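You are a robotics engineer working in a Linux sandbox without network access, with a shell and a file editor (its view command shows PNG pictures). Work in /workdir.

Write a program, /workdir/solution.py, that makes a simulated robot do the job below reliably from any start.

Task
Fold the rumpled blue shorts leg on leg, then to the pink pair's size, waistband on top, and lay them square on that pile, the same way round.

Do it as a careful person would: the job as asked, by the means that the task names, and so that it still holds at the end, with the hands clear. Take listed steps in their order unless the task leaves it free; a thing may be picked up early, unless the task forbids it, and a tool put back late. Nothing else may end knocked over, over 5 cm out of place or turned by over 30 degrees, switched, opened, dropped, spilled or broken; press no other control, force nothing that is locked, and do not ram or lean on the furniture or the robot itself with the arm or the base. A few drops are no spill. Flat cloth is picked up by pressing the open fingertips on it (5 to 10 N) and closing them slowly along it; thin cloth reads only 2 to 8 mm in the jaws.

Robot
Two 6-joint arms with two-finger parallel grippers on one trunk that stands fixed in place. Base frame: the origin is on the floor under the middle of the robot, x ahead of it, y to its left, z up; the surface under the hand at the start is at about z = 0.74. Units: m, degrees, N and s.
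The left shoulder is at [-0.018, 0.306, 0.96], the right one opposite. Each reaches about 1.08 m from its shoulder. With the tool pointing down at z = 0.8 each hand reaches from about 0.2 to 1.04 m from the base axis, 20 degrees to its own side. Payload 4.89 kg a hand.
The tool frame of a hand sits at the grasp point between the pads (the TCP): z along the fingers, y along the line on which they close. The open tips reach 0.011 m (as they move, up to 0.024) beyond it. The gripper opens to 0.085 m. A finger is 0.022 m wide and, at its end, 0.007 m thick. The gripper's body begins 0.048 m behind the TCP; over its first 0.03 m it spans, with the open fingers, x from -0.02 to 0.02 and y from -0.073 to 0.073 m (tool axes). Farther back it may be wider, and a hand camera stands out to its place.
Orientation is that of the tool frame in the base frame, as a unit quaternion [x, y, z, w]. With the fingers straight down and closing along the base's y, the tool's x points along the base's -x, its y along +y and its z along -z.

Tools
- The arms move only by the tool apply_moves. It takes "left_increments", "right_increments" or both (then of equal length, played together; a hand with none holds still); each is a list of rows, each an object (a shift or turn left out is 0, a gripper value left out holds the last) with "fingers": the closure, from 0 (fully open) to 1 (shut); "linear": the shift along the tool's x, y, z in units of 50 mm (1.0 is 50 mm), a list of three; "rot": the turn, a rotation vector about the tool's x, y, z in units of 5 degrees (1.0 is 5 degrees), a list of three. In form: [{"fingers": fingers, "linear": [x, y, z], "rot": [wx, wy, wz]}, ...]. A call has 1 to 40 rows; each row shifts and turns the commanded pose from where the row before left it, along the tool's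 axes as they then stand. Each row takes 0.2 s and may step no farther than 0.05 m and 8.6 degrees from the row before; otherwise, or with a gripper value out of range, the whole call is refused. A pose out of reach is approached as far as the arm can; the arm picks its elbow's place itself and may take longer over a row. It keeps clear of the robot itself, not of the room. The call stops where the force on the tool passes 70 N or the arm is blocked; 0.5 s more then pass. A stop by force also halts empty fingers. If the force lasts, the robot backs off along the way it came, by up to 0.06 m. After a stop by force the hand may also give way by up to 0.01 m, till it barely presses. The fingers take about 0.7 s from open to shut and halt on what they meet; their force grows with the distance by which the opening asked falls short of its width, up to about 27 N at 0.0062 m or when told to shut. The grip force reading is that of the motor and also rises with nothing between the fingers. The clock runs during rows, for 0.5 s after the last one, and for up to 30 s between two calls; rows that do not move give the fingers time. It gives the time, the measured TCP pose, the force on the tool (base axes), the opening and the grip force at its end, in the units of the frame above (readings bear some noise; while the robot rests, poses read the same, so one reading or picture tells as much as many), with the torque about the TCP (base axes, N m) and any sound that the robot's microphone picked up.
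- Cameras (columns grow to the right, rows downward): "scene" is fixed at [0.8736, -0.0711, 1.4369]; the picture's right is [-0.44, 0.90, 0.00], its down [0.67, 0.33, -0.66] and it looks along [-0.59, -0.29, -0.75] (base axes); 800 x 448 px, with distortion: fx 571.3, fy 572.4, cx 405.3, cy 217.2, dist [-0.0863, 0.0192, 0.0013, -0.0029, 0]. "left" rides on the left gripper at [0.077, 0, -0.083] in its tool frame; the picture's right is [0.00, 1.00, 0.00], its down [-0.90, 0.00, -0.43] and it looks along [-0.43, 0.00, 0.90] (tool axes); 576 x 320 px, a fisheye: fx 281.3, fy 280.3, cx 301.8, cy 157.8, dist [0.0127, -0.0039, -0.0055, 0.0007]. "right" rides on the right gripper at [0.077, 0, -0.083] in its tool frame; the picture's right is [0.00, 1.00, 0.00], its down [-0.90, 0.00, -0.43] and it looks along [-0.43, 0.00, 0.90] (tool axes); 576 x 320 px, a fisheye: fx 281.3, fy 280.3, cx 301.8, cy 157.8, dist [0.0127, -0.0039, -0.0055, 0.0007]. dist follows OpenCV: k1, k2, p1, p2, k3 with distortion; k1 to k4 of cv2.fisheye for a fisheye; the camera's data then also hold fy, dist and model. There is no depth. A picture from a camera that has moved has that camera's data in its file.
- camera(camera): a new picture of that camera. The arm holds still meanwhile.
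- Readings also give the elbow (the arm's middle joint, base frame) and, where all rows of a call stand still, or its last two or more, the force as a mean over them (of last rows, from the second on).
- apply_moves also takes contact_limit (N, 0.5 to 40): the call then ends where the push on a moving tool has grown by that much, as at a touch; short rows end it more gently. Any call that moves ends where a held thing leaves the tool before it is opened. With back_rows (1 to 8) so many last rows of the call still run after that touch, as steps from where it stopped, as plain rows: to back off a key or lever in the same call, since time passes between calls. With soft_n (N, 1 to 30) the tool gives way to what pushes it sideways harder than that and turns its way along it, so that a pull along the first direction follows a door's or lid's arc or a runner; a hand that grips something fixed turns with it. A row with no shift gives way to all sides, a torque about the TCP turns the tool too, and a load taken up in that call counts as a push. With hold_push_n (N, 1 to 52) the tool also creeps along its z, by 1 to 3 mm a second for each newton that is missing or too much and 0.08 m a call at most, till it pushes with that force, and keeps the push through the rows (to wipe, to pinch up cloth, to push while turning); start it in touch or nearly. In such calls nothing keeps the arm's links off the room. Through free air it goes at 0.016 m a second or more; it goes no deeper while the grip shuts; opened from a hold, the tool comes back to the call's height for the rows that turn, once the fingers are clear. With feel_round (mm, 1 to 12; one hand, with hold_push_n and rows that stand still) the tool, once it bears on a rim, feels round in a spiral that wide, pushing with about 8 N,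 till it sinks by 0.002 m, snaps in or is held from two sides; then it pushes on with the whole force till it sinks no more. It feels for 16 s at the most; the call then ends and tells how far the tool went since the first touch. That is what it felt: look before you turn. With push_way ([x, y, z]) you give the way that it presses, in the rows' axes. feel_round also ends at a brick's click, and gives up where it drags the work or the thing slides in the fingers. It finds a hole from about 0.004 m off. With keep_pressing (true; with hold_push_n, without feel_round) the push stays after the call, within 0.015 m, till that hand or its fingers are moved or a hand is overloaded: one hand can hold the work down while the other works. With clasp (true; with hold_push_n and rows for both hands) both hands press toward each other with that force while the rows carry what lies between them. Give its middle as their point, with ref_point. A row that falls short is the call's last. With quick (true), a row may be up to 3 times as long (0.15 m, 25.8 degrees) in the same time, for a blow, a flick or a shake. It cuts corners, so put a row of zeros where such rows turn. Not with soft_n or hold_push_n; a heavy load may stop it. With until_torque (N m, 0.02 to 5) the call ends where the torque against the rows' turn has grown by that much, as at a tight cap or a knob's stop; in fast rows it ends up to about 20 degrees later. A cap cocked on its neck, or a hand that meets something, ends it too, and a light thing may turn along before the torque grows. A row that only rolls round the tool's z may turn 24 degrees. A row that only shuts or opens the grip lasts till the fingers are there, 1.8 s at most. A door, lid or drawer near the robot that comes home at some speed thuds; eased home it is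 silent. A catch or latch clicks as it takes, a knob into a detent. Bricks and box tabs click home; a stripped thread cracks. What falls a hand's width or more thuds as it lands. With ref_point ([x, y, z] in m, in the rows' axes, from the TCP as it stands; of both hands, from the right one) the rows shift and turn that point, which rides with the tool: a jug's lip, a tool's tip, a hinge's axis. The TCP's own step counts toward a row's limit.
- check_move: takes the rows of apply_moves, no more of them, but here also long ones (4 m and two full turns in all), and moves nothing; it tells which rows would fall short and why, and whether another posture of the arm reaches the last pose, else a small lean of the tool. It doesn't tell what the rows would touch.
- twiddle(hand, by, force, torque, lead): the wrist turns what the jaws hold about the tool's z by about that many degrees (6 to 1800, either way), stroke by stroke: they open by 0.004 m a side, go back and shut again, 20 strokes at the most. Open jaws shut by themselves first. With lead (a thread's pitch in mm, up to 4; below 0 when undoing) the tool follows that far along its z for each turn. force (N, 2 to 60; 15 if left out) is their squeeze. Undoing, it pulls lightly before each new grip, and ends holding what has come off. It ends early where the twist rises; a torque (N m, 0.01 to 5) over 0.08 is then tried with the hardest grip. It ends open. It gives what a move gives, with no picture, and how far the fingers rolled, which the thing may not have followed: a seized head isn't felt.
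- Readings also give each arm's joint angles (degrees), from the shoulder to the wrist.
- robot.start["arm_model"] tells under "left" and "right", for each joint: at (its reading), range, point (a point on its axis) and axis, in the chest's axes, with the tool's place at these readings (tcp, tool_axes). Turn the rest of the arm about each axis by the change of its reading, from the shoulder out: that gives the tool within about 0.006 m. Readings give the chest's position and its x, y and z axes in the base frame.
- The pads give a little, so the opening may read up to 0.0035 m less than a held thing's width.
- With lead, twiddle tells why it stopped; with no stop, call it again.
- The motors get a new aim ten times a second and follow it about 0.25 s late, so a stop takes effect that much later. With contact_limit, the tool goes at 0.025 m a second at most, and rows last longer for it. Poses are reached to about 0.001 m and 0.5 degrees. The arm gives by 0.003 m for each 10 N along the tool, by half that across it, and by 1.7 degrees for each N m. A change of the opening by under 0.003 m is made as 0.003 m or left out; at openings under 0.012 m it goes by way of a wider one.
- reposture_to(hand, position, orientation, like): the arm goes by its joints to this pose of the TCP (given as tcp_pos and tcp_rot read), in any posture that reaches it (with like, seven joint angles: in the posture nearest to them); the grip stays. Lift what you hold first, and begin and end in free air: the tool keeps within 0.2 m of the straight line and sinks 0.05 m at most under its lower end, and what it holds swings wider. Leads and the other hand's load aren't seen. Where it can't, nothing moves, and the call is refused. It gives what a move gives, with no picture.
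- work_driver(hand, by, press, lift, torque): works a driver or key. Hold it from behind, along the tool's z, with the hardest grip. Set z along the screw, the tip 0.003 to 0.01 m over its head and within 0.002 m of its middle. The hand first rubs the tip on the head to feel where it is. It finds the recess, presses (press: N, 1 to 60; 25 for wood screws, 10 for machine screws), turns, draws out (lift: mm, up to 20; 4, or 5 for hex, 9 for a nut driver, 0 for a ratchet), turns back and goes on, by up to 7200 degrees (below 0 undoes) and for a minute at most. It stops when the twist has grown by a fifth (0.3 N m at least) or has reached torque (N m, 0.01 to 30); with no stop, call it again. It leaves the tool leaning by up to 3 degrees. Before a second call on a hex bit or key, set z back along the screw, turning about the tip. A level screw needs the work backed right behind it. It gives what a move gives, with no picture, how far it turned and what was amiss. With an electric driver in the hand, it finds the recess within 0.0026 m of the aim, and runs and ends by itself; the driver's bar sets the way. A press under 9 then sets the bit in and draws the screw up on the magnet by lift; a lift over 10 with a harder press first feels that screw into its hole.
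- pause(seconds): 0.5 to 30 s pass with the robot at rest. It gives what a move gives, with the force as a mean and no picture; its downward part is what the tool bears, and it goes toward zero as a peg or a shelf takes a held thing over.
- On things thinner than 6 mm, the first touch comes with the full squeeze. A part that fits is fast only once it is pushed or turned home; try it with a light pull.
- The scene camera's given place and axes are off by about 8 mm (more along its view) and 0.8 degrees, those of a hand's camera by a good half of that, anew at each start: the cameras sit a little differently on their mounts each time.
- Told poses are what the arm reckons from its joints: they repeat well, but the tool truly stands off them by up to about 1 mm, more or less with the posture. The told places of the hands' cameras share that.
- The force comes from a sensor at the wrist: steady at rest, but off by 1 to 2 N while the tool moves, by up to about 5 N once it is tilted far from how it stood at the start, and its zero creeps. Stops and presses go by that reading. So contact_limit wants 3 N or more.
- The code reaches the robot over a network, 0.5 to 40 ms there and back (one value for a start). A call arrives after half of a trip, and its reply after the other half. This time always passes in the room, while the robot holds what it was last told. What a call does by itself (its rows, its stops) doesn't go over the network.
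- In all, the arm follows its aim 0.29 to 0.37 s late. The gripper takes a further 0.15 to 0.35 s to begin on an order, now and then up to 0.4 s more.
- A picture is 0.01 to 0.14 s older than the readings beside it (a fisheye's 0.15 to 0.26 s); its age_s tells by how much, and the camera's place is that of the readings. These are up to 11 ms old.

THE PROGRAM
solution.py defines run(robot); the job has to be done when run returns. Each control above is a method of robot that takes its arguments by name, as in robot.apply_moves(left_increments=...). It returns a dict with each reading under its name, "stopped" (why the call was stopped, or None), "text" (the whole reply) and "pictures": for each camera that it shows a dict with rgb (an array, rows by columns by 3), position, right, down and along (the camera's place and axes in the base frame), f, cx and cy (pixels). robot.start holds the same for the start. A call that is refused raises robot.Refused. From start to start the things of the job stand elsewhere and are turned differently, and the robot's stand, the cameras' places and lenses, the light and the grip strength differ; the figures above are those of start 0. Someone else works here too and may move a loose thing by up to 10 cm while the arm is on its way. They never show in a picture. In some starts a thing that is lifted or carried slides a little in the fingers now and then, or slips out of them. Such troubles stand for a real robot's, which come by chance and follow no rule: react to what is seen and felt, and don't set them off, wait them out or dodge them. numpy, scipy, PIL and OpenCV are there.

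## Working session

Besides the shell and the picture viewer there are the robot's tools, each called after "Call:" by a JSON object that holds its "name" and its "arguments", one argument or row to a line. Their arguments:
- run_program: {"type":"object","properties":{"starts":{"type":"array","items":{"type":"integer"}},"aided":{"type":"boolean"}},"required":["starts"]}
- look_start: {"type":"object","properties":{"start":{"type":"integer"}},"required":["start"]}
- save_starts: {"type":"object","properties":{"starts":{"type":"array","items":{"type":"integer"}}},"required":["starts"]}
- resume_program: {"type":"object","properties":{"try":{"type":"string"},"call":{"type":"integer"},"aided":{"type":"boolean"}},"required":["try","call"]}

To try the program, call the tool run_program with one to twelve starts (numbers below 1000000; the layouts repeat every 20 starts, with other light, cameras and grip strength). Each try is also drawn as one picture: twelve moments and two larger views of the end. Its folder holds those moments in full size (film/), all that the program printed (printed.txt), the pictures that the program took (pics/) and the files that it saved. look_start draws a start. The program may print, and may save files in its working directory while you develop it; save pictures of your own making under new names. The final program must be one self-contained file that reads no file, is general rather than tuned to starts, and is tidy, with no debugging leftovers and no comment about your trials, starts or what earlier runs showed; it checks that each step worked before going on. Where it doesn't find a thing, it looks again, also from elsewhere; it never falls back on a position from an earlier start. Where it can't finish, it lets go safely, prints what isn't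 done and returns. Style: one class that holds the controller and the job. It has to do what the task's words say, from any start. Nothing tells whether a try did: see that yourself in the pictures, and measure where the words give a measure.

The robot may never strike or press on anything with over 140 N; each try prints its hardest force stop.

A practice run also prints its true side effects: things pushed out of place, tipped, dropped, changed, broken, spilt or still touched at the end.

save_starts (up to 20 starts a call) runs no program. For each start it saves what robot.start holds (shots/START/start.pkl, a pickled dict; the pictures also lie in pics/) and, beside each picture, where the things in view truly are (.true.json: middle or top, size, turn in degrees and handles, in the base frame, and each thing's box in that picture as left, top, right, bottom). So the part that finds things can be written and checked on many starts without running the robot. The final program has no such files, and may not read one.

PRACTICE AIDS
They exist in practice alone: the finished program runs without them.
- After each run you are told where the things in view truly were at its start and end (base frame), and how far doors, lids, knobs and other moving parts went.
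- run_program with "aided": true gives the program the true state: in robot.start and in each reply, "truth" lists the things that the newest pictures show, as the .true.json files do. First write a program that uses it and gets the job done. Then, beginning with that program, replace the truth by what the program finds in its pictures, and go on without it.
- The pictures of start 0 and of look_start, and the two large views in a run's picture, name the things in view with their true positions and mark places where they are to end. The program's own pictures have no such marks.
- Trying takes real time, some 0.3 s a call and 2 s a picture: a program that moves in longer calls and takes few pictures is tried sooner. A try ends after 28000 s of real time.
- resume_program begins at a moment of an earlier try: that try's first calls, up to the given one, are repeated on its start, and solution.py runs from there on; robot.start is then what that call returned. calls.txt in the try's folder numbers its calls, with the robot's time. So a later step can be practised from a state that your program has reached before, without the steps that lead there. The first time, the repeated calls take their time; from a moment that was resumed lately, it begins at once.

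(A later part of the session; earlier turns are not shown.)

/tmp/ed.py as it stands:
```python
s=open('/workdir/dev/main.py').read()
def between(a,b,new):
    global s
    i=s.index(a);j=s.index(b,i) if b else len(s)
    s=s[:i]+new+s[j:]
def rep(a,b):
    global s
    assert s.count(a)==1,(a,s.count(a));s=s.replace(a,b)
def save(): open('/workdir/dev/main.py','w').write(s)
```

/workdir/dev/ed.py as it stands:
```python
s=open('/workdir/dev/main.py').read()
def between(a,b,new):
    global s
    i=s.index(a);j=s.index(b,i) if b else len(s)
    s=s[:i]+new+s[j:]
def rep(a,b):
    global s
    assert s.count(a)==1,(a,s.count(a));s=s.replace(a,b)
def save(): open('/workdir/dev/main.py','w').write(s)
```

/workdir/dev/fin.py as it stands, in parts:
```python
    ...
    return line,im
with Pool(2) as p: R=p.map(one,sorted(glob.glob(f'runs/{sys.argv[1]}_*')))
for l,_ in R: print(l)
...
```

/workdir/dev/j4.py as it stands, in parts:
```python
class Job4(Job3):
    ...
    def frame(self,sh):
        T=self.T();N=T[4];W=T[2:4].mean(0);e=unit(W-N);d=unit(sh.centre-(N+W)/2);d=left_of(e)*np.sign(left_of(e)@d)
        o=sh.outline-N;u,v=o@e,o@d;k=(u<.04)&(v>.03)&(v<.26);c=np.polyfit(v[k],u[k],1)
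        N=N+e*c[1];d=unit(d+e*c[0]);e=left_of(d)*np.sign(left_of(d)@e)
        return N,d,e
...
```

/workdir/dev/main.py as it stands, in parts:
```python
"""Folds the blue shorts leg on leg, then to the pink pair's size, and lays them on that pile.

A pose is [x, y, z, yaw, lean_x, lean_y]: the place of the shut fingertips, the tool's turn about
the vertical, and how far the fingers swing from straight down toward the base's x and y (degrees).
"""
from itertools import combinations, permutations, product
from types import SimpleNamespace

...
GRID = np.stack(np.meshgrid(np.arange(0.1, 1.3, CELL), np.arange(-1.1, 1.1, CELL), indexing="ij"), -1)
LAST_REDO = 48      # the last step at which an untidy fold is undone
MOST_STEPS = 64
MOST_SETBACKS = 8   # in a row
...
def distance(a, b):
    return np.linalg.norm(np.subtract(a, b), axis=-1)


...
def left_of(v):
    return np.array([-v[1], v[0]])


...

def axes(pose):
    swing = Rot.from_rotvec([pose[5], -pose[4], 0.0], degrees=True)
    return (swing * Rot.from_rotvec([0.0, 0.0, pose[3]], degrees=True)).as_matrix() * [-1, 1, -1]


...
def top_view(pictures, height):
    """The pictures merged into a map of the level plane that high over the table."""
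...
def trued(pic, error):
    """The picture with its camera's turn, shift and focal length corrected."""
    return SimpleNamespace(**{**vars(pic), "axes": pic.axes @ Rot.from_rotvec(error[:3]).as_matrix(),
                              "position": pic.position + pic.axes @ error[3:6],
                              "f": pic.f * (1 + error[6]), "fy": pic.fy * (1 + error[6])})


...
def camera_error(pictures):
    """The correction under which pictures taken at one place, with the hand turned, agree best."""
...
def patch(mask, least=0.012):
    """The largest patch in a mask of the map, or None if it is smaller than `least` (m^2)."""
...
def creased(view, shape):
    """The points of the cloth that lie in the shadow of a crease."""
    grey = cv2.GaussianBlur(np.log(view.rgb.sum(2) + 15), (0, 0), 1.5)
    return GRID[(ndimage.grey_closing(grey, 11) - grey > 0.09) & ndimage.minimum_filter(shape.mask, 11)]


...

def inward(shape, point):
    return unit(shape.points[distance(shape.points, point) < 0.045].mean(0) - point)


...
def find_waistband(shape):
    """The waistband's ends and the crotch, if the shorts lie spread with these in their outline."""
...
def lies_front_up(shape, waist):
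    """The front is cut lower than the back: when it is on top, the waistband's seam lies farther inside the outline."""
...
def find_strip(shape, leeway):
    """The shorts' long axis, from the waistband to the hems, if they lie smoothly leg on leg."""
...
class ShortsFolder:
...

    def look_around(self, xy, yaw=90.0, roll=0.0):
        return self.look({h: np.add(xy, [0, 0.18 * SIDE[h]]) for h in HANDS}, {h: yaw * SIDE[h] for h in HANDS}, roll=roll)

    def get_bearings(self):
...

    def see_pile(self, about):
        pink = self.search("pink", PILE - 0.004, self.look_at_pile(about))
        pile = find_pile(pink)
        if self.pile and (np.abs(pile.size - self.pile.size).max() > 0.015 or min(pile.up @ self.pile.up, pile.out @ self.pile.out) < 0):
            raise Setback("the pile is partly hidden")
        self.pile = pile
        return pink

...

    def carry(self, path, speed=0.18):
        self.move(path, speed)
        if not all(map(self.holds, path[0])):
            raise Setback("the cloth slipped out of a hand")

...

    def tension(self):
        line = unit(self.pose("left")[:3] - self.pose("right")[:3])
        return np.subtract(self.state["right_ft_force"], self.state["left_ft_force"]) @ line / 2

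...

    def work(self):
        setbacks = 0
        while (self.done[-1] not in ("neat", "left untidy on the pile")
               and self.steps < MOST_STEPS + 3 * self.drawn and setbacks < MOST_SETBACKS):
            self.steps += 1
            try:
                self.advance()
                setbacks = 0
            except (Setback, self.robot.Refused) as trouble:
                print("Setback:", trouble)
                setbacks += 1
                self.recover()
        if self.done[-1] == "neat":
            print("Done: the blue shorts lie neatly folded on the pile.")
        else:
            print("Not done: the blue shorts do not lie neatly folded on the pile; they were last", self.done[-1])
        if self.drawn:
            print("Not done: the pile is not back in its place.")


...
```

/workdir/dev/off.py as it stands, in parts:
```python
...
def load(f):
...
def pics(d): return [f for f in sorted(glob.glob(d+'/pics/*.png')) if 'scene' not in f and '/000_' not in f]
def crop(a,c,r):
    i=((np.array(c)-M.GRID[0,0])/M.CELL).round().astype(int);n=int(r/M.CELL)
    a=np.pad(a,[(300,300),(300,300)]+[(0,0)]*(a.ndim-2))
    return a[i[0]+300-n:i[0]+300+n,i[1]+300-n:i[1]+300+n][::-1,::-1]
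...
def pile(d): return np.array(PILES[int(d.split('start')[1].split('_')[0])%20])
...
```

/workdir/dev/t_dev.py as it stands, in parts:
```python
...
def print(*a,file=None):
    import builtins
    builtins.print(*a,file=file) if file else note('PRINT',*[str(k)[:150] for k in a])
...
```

View /workdir/dev/m1.png

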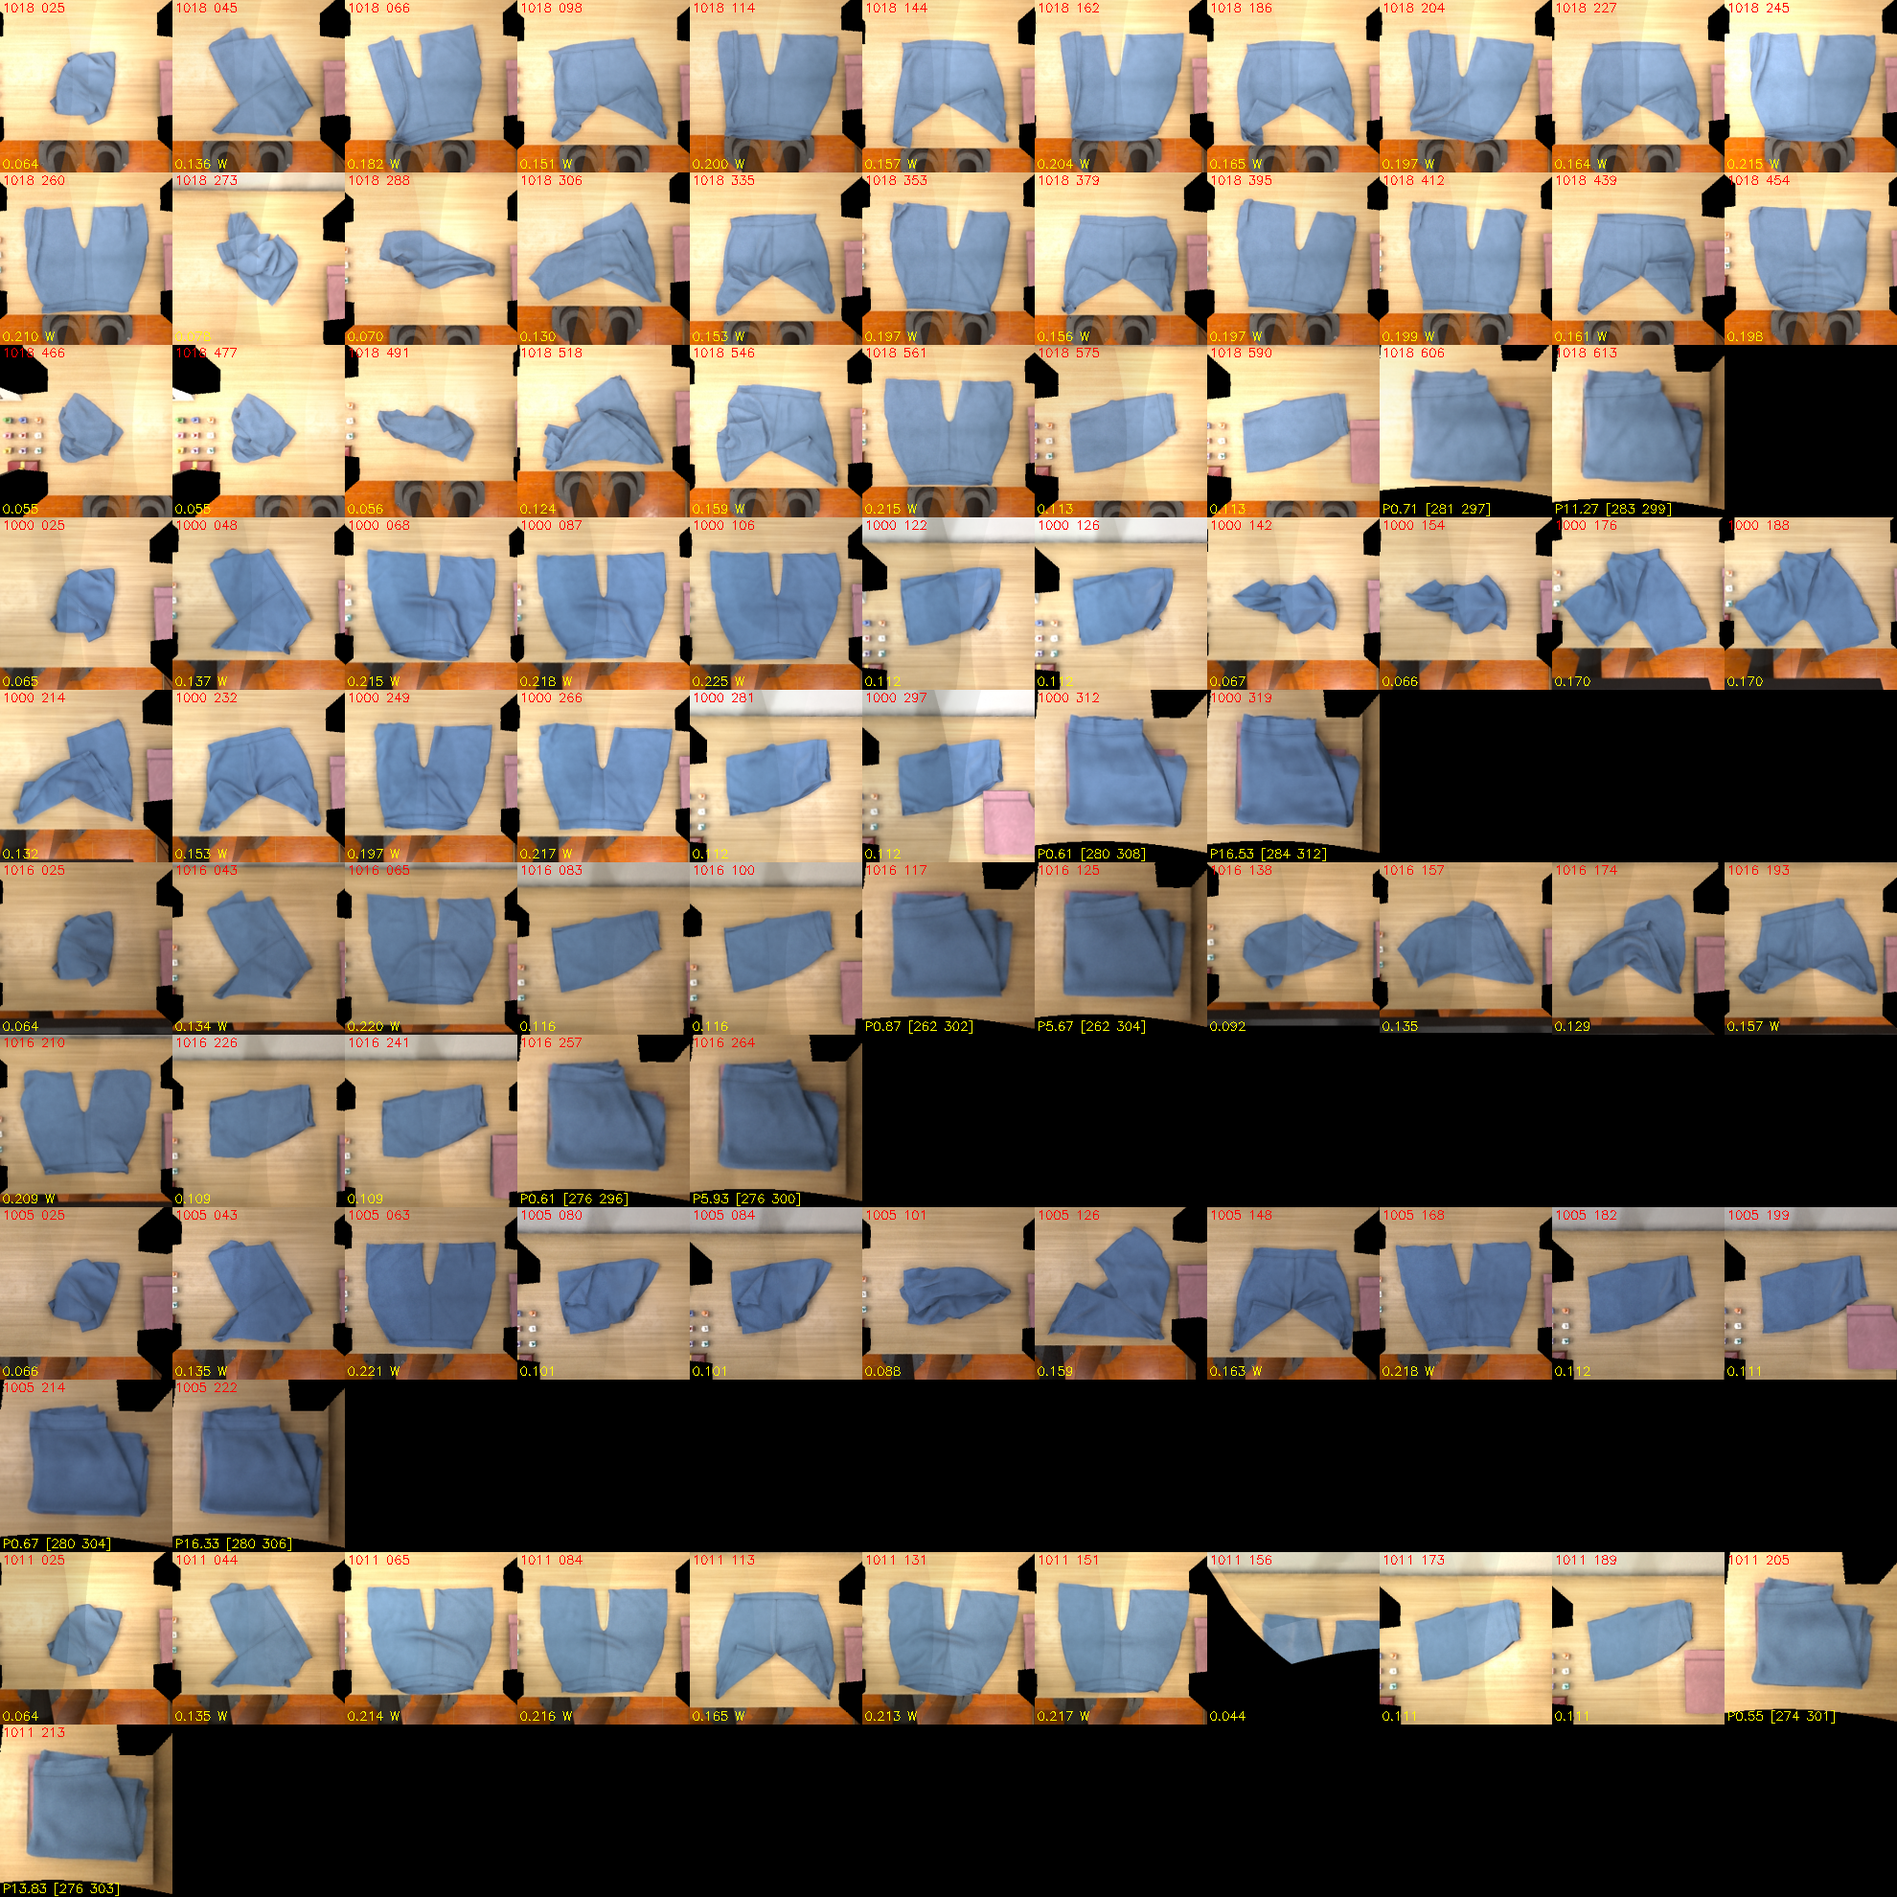

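```bash
cd /workdir && python3 - <<'E'
L=[l.split() for l in open('runs/043_start1018/calls.txt')]
# print segments between surveys
seg=[];k=0
for i,l in enumerate(L):
    seg.append(l)
    if l[3]=='camera' and (i+1==len(L) or L[i+1][3]!='camera'):
        t0=float(L[i-len(seg)][1]) if i>=len(seg) else 0
        ts=[t0]+[float(s[1]) for s in seg]
        print(k,seg[0][0],'-',seg[-1][0],'t',ts[-1],[round(b-a,1) for a,b,s in zip(ts,ts[1:],seg) if s[3]=='apply_moves']);seg=[];k+=1
E
ls runs/043_start1018/film; ls runs/043_start1018/pics | tr '\n' ' ' | sed 's/[0-9]*_[a-z]*.json //g'
```

```text
0 1 - 4 t 2.4 [1.3]
1 5 - 8 t 5.3 [1.8]
2 9 - 12 t 8.3 [1.9]
3 13 - 16 t 10.7 [1.3]
4 17 - 19 t 15.2 [3.5]
5 20 - 23 t 19.0 [2.7]
6 24 - 38 t 56.1 [3.7, 1.7, 1.5, 9.7, 1.3, 4.6, 0.9, 0.9, 4.1, 3.2, 1.3, 3.1]
7 39 - 54 t 97.1 [4.2, 1.7, 1.5, 1.5, 11.6, 5.1, 0.9, 0.9, 0.9, 3.1, 3.5, 1.3, 3.7]
8 55 - 81 t 142.7 [3.1, 1.8, 1.5, 10.4, 1.5, 4.9, 1.0, 0.9, 0.9, 0.9, 1.0, 0.9, 0.9, 0.9, 0.9, 0.9, 1.1, 0.9, 0.9, 0.9, 3.1, 2.2, 1.3, 1.7]
9 82 - 94 t 177.4 [4.7, 1.7, 1.5, 11.0, 4.6, 0.9, 3.1, 1.7, 1.3, 3.2]
10 95 - 120 t 223.4 [4.6, 1.8, 1.5, 9.7, 1.5, 4.4, 0.9, 0.9, 0.9, 0.9, 0.9, 1.0, 0.9, 0.9, 0.9, 0.9, 1.0, 0.9, 0.9, 3.1, 2.4, 1.3, 2.7]
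11 121 - 135 t 257.3 [5.0, 1.7, 1.5, 5.7, 5.4, 0.9, 1.1, 3.1, 0.9, 2.4, 1.4, 3.7]
12 136 - 157 t 302.1 [5.5, 1.7, 1.5, 10.9, 1.5, 4.5, 0.9, 0.9, 0.9, 0.9, 1.0, 1.1, 0.9, 0.9, 1.2, 3.2, 2.1, 1.4, 2.7]
13 158 - 173 t 338.6 [4.6, 1.7, 1.5, 9.0, 1.7, 4.5, 0.9, 0.9, 3.1, 0.9, 1.6, 1.3, 3.7]
14 174 - 194 t 380.2 [4.5, 1.7, 1.6, 10.9, 4.3, 1.1, 0.9, 0.9, 0.9, 0.9, 0.9, 1.2, 0.9, 0.9, 3.1, 1.7, 1.3, 2.9]
15 195 - 210 t 418.2 [4.7, 1.8, 1.5, 10.0, 1.5, 4.6, 0.9, 1.0, 3.1, 0.9, 1.9, 1.3, 3.8]
16 211 - 224 t 450.7 [4.4, 1.9, 1.5, 7.0, 4.3, 0.9, 1.1, 3.1, 2.2, 1.3, 3.7]
17 225 - 236 t 479.2 [3.8, 1.7, 1.7, 1.5, 9.4, 4.4, 1.5, 1.3, 2.1]
18 237 - 249 t 509.1 [2.9, 2.7, 1.7, 1.5, 5.4, 4.7, 5.2, 1.5, 1.3, 1.9]
19 250 - 266 t 546.3 [3.4, 1.8, 1.5, 10.9, 1.5, 4.4, 0.9, 1.0, 0.9, 0.9, 3.3, 1.6, 1.3, 2.7]
20 267 - 294 t 591.4 [2.8, 1.8, 1.5, 9.6, 1.6, 4.7, 0.9, 0.9, 0.9, 1.0, 0.9, 0.9, 0.9, 0.9, 0.9, 0.9, 1.0, 0.9, 0.9, 0.9, 0.9, 3.2, 2.0, 1.3, 1.9]
21 295 - 310 t 631.6 [4.8, 1.8, 1.5, 11.6, 1.8, 4.9, 0.9, 1.0, 3.2, 0.9, 1.5, 1.3, 3.9]
22 311 - 335 t 674.4 [3.8, 1.7, 1.5, 10.4, 4.7, 0.9, 0.9, 1.0, 0.9, 0.9, 0.9, 0.9, 1.0, 0.9, 0.9, 0.9, 0.9, 0.9, 3.2, 1.5, 1.3, 1.8]
23 336 - 350 t 713.1 [5.5, 1.7, 1.5, 11.4, 4.5, 1.0, 0.9, 3.1, 0.9, 2.1, 1.3, 3.7]
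24 351 - 366 t 751.1 [4.4, 1.7, 2.9, 7.5, 5.4, 1.0, 0.9, 0.9, 3.1, 1.9, 2.2, 1.3, 3.7]
25 367 - 392 t 796.9 [3.8, 1.7, 1.5, 10.7, 1.7, 4.9, 0.9, 0.9, 0.9, 0.9, 1.0, 1.0, 0.9, 0.9, 0.9, 0.9, 0.9, 1.0, 0.9, 3.1, 2.2, 1.3, 1.8]
26 393 - 406 t 833.0 [3.5, 1.7, 1.5, 10.4, 5.8, 0.9, 3.2, 0.9, 3.1, 1.3, 2.8]
27 407 - 418 t 861.6 [3.7, 1.7, 1.7, 1.5, 8.8, 5.2, 1.5, 1.3, 2.1]
28 419 - 428 t 886.8 [2.5, 3.2, 1.7, 9.6, 1.7, 1.3, 4.1]
29 429 - 441 t 924.0 [3.3, 1.7, 1.7, 1.5, 10.2, 5.3, 5.2, 2.2, 1.3, 3.7]
30 442 - 467 t 972.0 [4.3, 1.7, 1.5, 10.9, 4.5, 0.9, 0.9, 0.9, 0.9, 1.0, 0.9, 0.9, 0.9, 0.9, 1.0, 0.9, 0.9, 0.9, 0.9, 4.1, 3.1, 1.3, 2.7]
31 468 - 494 t 1022.5 [5.1, 1.8, 1.5, 9.2, 1.5, 5.3, 1.0, 0.9, 0.9, 0.9, 1.0, 0.9, 1.0, 0.9, 0.9, 0.9, 0.9, 0.9, 0.9, 1.0, 4.0, 2.6, 1.4, 4.0]
32 495 - 509 t 1058.0 [5.5, 1.8, 1.5, 8.9, 1.3, 4.4, 0.9, 0.9, 3.1, 1.7, 1.3, 3.2]
33 510 - 522 t 1094.6 [3.2, 1.7, 1.5, 10.0, 6.2, 6.4, 1.0, 1.3, 1.5, 2.7]
34 523 - 525 t 1098.0 [2.4]
35 526 - 533 t 1111.9 [2.7, 1.7, 1.7, 3.1, 1.3, 2.4]
36 534 - 537 t 1115.1 [2.1]
37 538 - 551 t 1159.7 [3.5, 1.7, 1.5, 11.5, 2.2, 8.0, 4.3, 1.0, 3.0, 1.4, 2.7, 2.7]
38 552 - 558 t 1173.4 [2.8, 1.5, 4.1, 1.9, 2.3]
00_0s.png
01_41s.png
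02_87s.png
03_136s.png
04_205s.png
05_292s.png
06_362s.png
07_508s.png
08_701s.png
09_864s.png
10_1009s.png
11_1173s.png
000_left.png 000_right.png 000_scene.png 003_left.png 004_right.png 008_left.png 009_right.png 012_left.png 013_right.png 017_left.png 018_right.png 021_right.png 025_left.png 026_right.png 045_left.png 046_right.png 066_left.png 067_right.png 098_left.png 099_right.png 114_left.png 115_right.png 144_left.png 145_right.png 162_left.png 163_right.png 186_left.png 187_right.png 204_left.png 205_right.png 227_left.png 228_right.png 245_left.png 246_right.png 260_left.png 261_right.png 273_left.png 274_right.png 288_left.png 289_right.png 306_left.png 307_right.png 335_left.png 336_right.png 353_left.png 354_right.png 379_left.png 380_right.png 395_left.png 396_right.png 412_left.png 413_right.png 439_left.png 440_right.png 454_left.png 455_right.png 466_left.png 467_right.png 477_left.png 478_right.png 491_left.png 492_right.png 518_left.png 519_right.png 546_left.png 547_right.png 561_left.png 562_right.png 575_left.png 576_right.png 579_right.png 587_right.png 590_left.png 591_right.png 606_right.png 613_right.png 
```

```bash
cd /workdir && cat > dev/fs.py <<'E'
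"""fs.py RUN: flat -> strip pairs of a final-build run"""
import sys,os;sys.path.insert(0,'/workdir/dev')
import off
from off import *
from multiprocessing import Pool
off.mounts=lambda d:{h:np.zeros(7) for h in M.HANDS}
def one(d):
    s=d.split('start')[1];P=pics(d);G=[];i=0
    while i<len(P):
        n=2 if 'left' in P[i] else 1;G.append(P[i:i+n]);i+=n
    k=next(i for i,g in enumerate(G) if len(g)==1)
    err={h:M.camera_error([load(g[j]) for g in G[k-3:k]]) for j,h in enumerate(M.HANDS)}
    ims=[];prev=None
    for g in G[k:]:
        if len(g)==1: continue
        v=M.top_view([M.trued(load(f),err['left' if 'left' in f else 'right']) for f in g],.008);b=M.patch(v.blue)
        if not b or b.area<.05: continue
        b.creases=M.creased(v,b);b.view=v;w=M.find_waistband(b)
        if prev and prev[1] and prev[0].area>.195 and .09<b.area<.125:
            f,fw=prev;side='F' if M.lies_front_up(f,fw) else 'B';ok=M.find_strip(b,1) is not None
            edge=np.min((f.outline[np.abs((f.outline-fw.middle)@M.left_of(fw.down))<.02]-fw.middle)@fw.down)
            t=f'{s} {side} {"ok" if ok else "BAD"} edge {edge*1000:.0f} W {M.distance(*fw.ends)*1000:.0f} C {M.distance(fw.middle,fw.crotch)*1000:.0f}'
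            im=np.hstack([np.clip(crop(x.view.rgb,x.centre,.32),0,255).astype(np.uint8)[25:-25,:,::-1] for x in (f,b)]).copy()
            cv2.putText(im,t,(2,14),0,.5,(0,0,255),1);ims.append(im)
        prev=(b,w)
    return ims
with Pool(2) as p: ims=sum(p.map(one,sorted(glob.glob(f'runs/{sys.argv[1]}_*'))),[])
while len(ims)%3: ims.append(ims[0]*0)
cv2.imwrite('dev/m1.png',np.vstack([np.hstack(ims[i:i+3]) for i in range(0,len(ims),3)]))
E
python3 dev/fs.py 043; python3 dev/sp2.py 035 036 037 | cut -c1-100
```

```text
B 035 100 270 bad 0.213 c 26 [3, 5] HH 552 edge 18 [ 35 233 105] 623 | w 268 n 7 H 285
B 035 104 180 bad 0.221 c 10 [14, 3] HH 523 edge 96 [170 250 112] 857 | w 274 n 8 H 299
B 035 105  68 str 0.222 c 12 [2, 3] HH 552 edge 30 [169 275 115] 12 | w 271 n -8 H 304 1.07 [ -0. -1
B 035 105 331 str 0.205 c 16 [12, 2] HH 487 edge 22 [169 243 112] 112 | w 272 n -12 H 291 0.97 [ 0. 
B 035 119 205 bad 0.214 c 11 [13, 2] HH 501 edge 34 [173 227 109] 580 | w 269 n -13 H 290
B 035 119 307 str 0.205 c 16 [23, 1] HH 472 edge 28 [154 233 109] 232 | w 263 n -2 H 286 0.76 [ 2. -
B 036  41  66 bad 0.221 c  2 [2, 4] HH 574 edge 98 [168 254 112] 424 | w 265 n -8 H 293
B 036  42  70 bad 0.224 c 16 [1, 3] HH 574 edge 40 [171 255 114] 905 | w 276 n 2 H 297
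B 036  45  66 str 0.220 c 15 [3, 1] HH 531 edge 26 [167 243 114] 48 | w 274 n -13 H 295
B 036  49  83 str 0.214 c 29 [1, 64] HH 448 edge 28 [183 246 109] 273 | w 262 n -18 H 285 0.87 [ 6. 
B 036  54  70 str 0.223 c 16 [2, 4] HH 573 edge 60 [169 248 113] 350 | w 267 n -7 H 291 0.46 [8. 6. 
B 036  56  90 str 0.223 c  7 [28, 0] HH 525 edge 100 [170 249 114] 144 | w 269 n -12 H 293 0.52 [2. 
B 036  59  70 bad 0.225 c 21 [2, 2] HH 570 edge 44 [170 250 113] 1082 | w 268 n -2 H 292
B 037  60 123 str 0.216 c 10 [34, 48] HH 436 edge 8 [158 255 113] 710 | w 269 n -0 H 303
B 037  60 395 str 0.209 c 24 [11, 1] HH 541 edge 16 [169 234 110] 527 | w 275 n -9 H 294
B 037  65 366 bad 0.207 c 11 [37, 5] HH 465 edge 6 [130 208 110] 486 | w 258 n -11 H 281
B 037  71 240 str 0.212 c 13 [52, 3] HH 486 edge 24 [173 224 111] 461 | w 263 n -19 H 289 0.61 [ 6. 
F 035 104  67 str 0.224 c  3 [3, 8] HH 551 edge 100 [164 279 118] 20 | w 270 n -3 H 304 0.87 [  6.  
F 035 104 296 str 0.216 c 25 [3, 12] HH 552 edge 90 [153 267 114] 453 | w 268 n 7 H 297
F 035 105 211 str 0.222 c  1 [4, 3] HH 584 edge 18 [182 249 113] 3 | w 270 n -0 H 303 1.00 [-2. -4. 
F 035 108 217 str 0.218 c  9 [2, 1] HH 565 edge 16 [168 252 112] 110 | w 269 n 6 H 294 0.60 [ 8. -6.
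F 035 110 111 str 0.219 c  4 [5, 3] HH 518 edge 14 [170 247 114] 92 | w 269 n 8 H 293 0.61 [ 2. -4. 
F 035 113  70 str 0.222 c  6 [1, 20] HH 523 edge 30 [163 276 115] 59 | w 271 n 1 H 302 0.72 [ 4. -6.
F 035 114  70 str 0.221 c 13 [2, 18] HH 530 edge 80 [167 243 111] 125 | w 263 n -1 H 289
F 035 115  68 str 0.225 c  6 [2, 15] HH 523 edge 10 [174 264 117] 76 | w 271 n -5 H 300 0.58 [ 2. -6
F 035 116  67 bad 0.220 c  7 [2, 14] HH 526 edge 82 [179 273 114] 36 | w 270 n -11 H 300
F 035 116 148 str 0.211 c  2 [1, 4] HH 547 edge 90 [149 241 109] 138 | w 262 n 1 H 289
F 035 116 262 str 0.210 c  1 [2, 14] HH 469 edge 84 [171 236 112] 148 | w 268 n -5 H 289
F 035 117  71 str 0.221 c  5 [1, 19] HH 505 edge 98 [169 249 116] 171 | w 271 n -7 H 294 0.47 [ 4. -
F 035 119  84 str 0.219 c  4 [5, 3] HH 548 edge 46 [151 256 115] 67 | w 268 n -6 H 292 0.83 [ 4. -6.
F 037  61 173 str 0.221 c 26 [3, 3] HH 573 edge 86 [165 259 115] 176 | w 268 n 8 H 296 0.77 [ 2.  0.
F 037  62  70 str 0.221 c  9 [1, 16] HH 522 edge 24 [165 289 117] 46 | w 272 n -2 H 308 0.40 [ 6.  0
F 037  63  83 str 0.220 c  5 [4, 15] HH 531 edge 0 [181 257 115] 11 | w 271 n -7 H 295 0.47 [ 4. -2.
F 037  65  84 str 0.210 c  7 [3, 14] HH 487 edge 20 [155 241 111] 139 | w 261 n -10 H 286
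F 037  65 259 str 0.212 c  1 [7, 6] HH 524 edge 20 [173 238 109] 187 | w 262 n -4 H 291
F 037  66  69 str 0.224 c  7 [3, 20] HH 514 edge 102 [179 277 120] 39 | w 271 n -10 H 300 0.50 [ 4. 
F 037  67 110 str 0.218 c 19 [33, 2] HH 523 edge 26 [149 234 113] 152 | w 257 n -8 H 285 0.52 [ 4. -
F 037  69 111 str 0.209 c 23 [47, 8] HH 455 edge 12 [170 248 110] 95 | w 267 n 17 H 287 0.55 [4. 4. 
F 037  71 107 str 0.215 c 19 [3, 1] HH 529 edge 12 [164 247 112] 206 | w 263 n 5 H 292 1.00 [-0. -0.
F 037  72  81 str 0.222 c  3 [1, 1] HH 564 edge 30 [169 284 116] 75 | w 275 n 3 H 310 0.60 [ 2. -8. 
```

View /workdir/dev/m1.png

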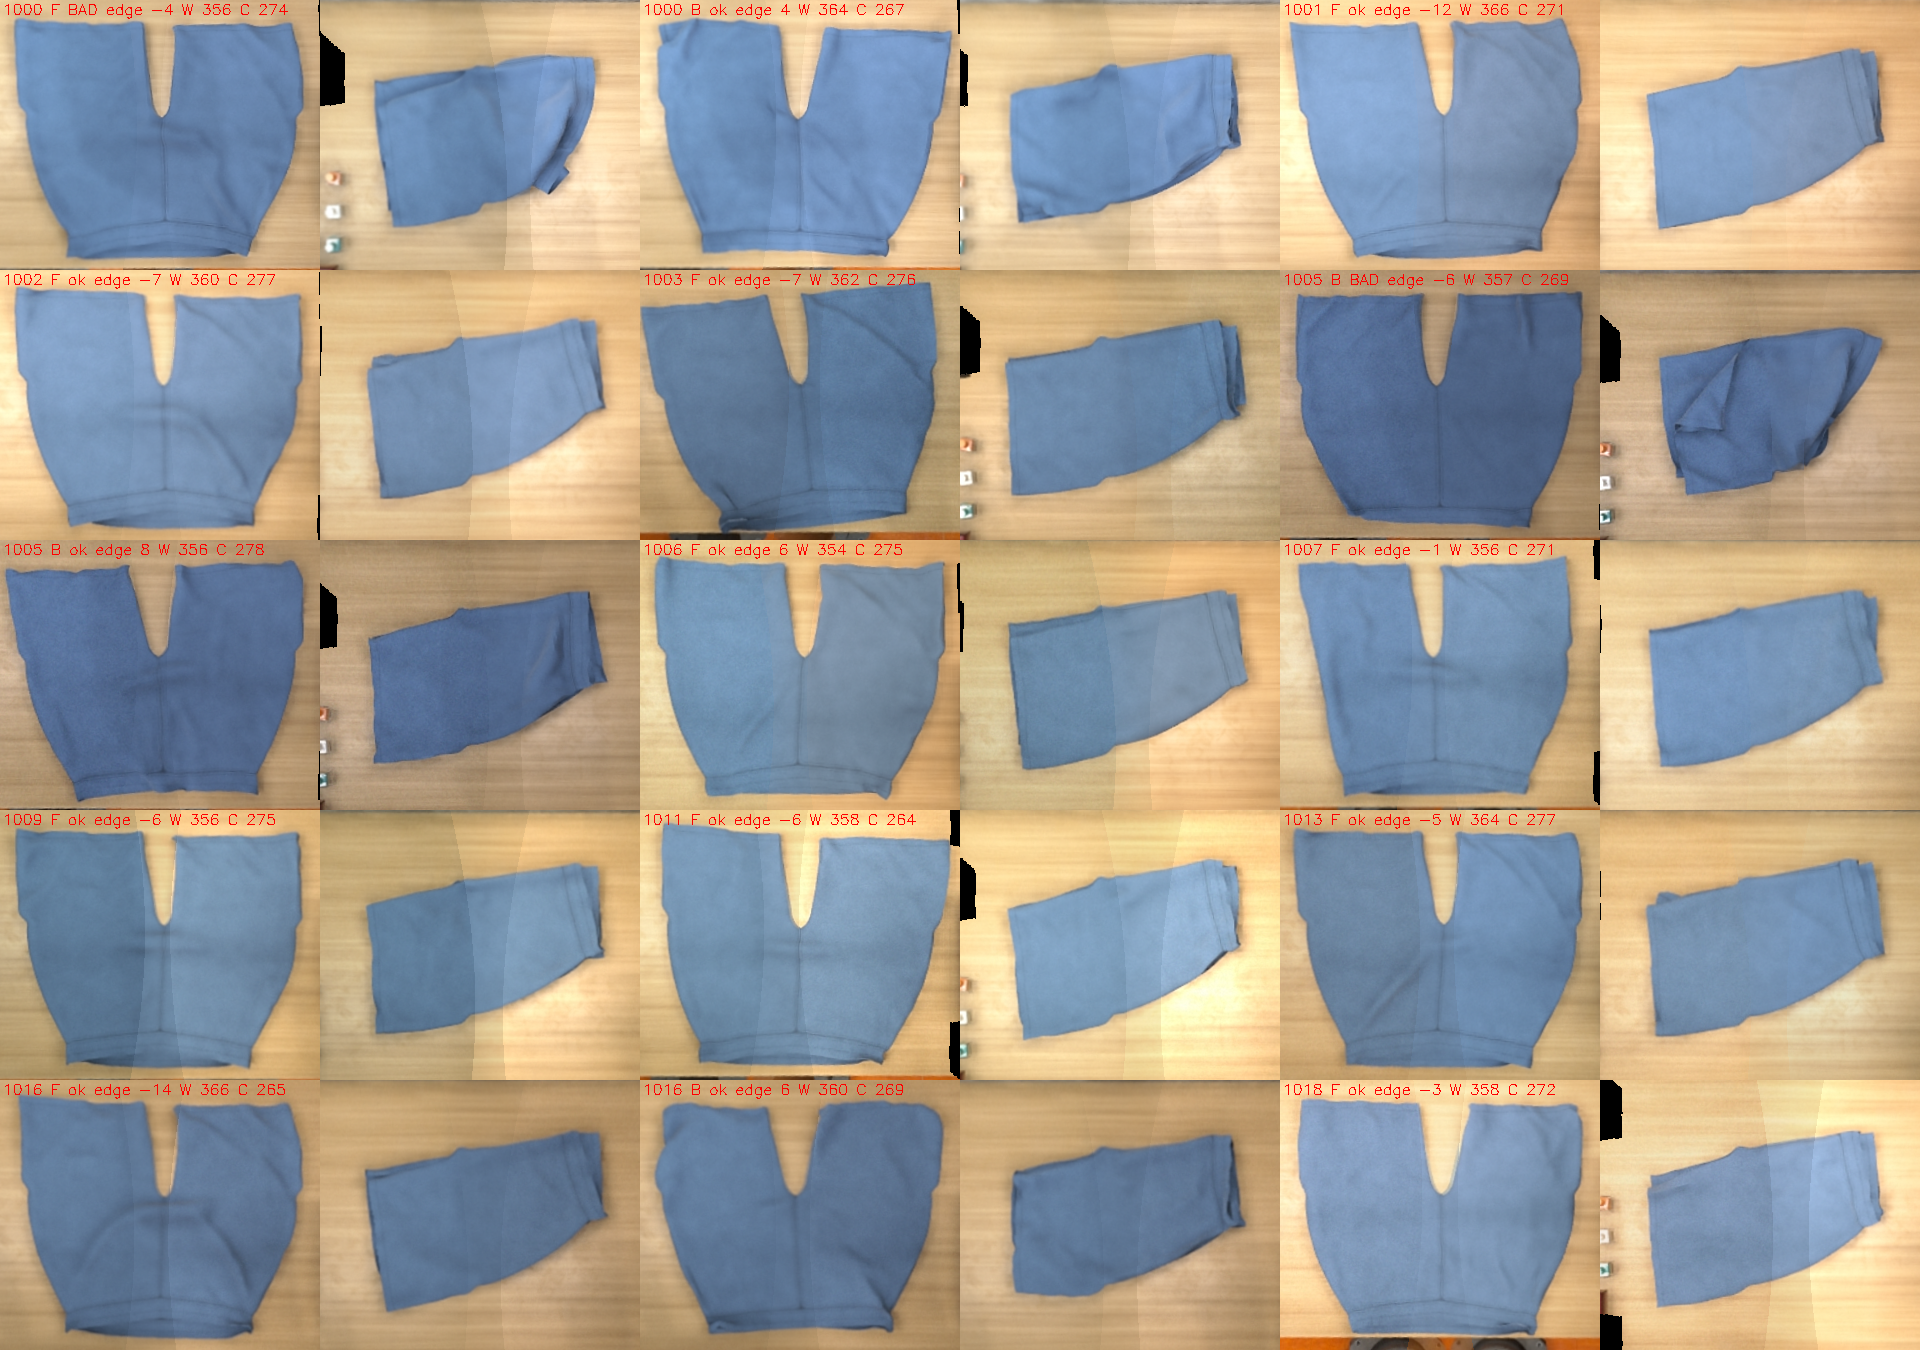

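```bash
cd /workdir && python3 - <<'E'
exec(open('/workdir/dev/ed.py').read())
rep("LAST_REDO = 48 ","LAST_REDO = 72 ")
rep("MOST_STEPS = 64","MOST_STEPS = 90")
rep('''and lays them on that pile.

A pose is''','''and lays them on that pile.

The hand cameras map the table before each step, and the step is chosen from what they show: open the heap,
lay the shorts flat, fold the legs together, fold them onto the pile. An untidy fold is undone and made again.
A pile out of both hands' reach is slid nearer for the last fold and pushed back after it.

A pose is''')
rep('''def axes(pose):
''','''def axes(pose):
    """The tool's axes, as columns in the base frame."""
''')
rep('''def inward(shape, point):
''','''def inward(shape, point):
    """The way into the cloth from a point of its outline."""
''')
rep('''    def look_around(self, xy, yaw=90.0, roll=0.0):
''','''    def look_around(self, xy, yaw=90.0, roll=0.0):
        """A picture from each hand, on either side of the place."""
''')
rep('''    def see_pile(self, about):
''','''    def see_pile(self, about):
        """Measures the pile anew."""
''')
rep('''    def carry(self, path, speed=0.18):
''','''    def carry(self, path, speed=0.18):
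        """Moves with the cloth and checks that it is still held."""
''')
rep('''    def tension(self):
''','''    def tension(self):
        """The pull of the cloth between the hands (N)."""
''')
rep('''    def work(self):
''','''    def work(self):
        """Goes on step by step until the job is done or cannot be, and says which."""
''')
save()
E
sh dev/build.sh 12 && timeout 500 python3 dev/fake.py 6 2>&1 | tail -3; cp dev/main.py solution.py; diff dev/main_043.py solution.py; grep -nE "open\(|imwrite|truth|start [0-9]|TODO" solution.py
```

```text
   # PRINT Done: the blue shorts lie neatly folded on the pile.
   # DONE ['sought', 'found', 'opened by the hems', 'laid flat', 'leg on leg', 'on the pile', 'neat'] t 115.60000000000002

2a3,6
> The hand cameras map the table before each step, and the step is chosen from what they show: open the heap,
> lay the shorts flat, fold the legs together, fold them onto the pile. An untidy fold is undone and made again.
> A pile out of both hands' reach is slid nearer for the last fold and pushed back after it.
> 
27,28c31,32
< LAST_REDO = 48      # the last step at which an untidy fold is undone
< MOST_STEPS = 64
---
> LAST_REDO = 72      # the last step at which an untidy fold is undone
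> MOST_STEPS = 90
71a76
>     """The tool's axes, as columns in the base frame."""
247a253
>     """The way into the cloth from a point of its outline."""
452a459
>         """A picture from each hand, on either side of the place."""
494a502
>         """Measures the pile anew."""
566a575
>         """Moves with the cloth and checks that it is still held."""
593a603
>         """The pull of the cloth between the hands (N)."""
898a909
>         """Goes on step by step until the job is done or cannot be, and says which."""
```

```bash
cd /workdir && cmp dev/main.py solution.py && echo same && ls runs | tail -3
```

```text
same
043_start1013
043_start1016
043_start1018
```

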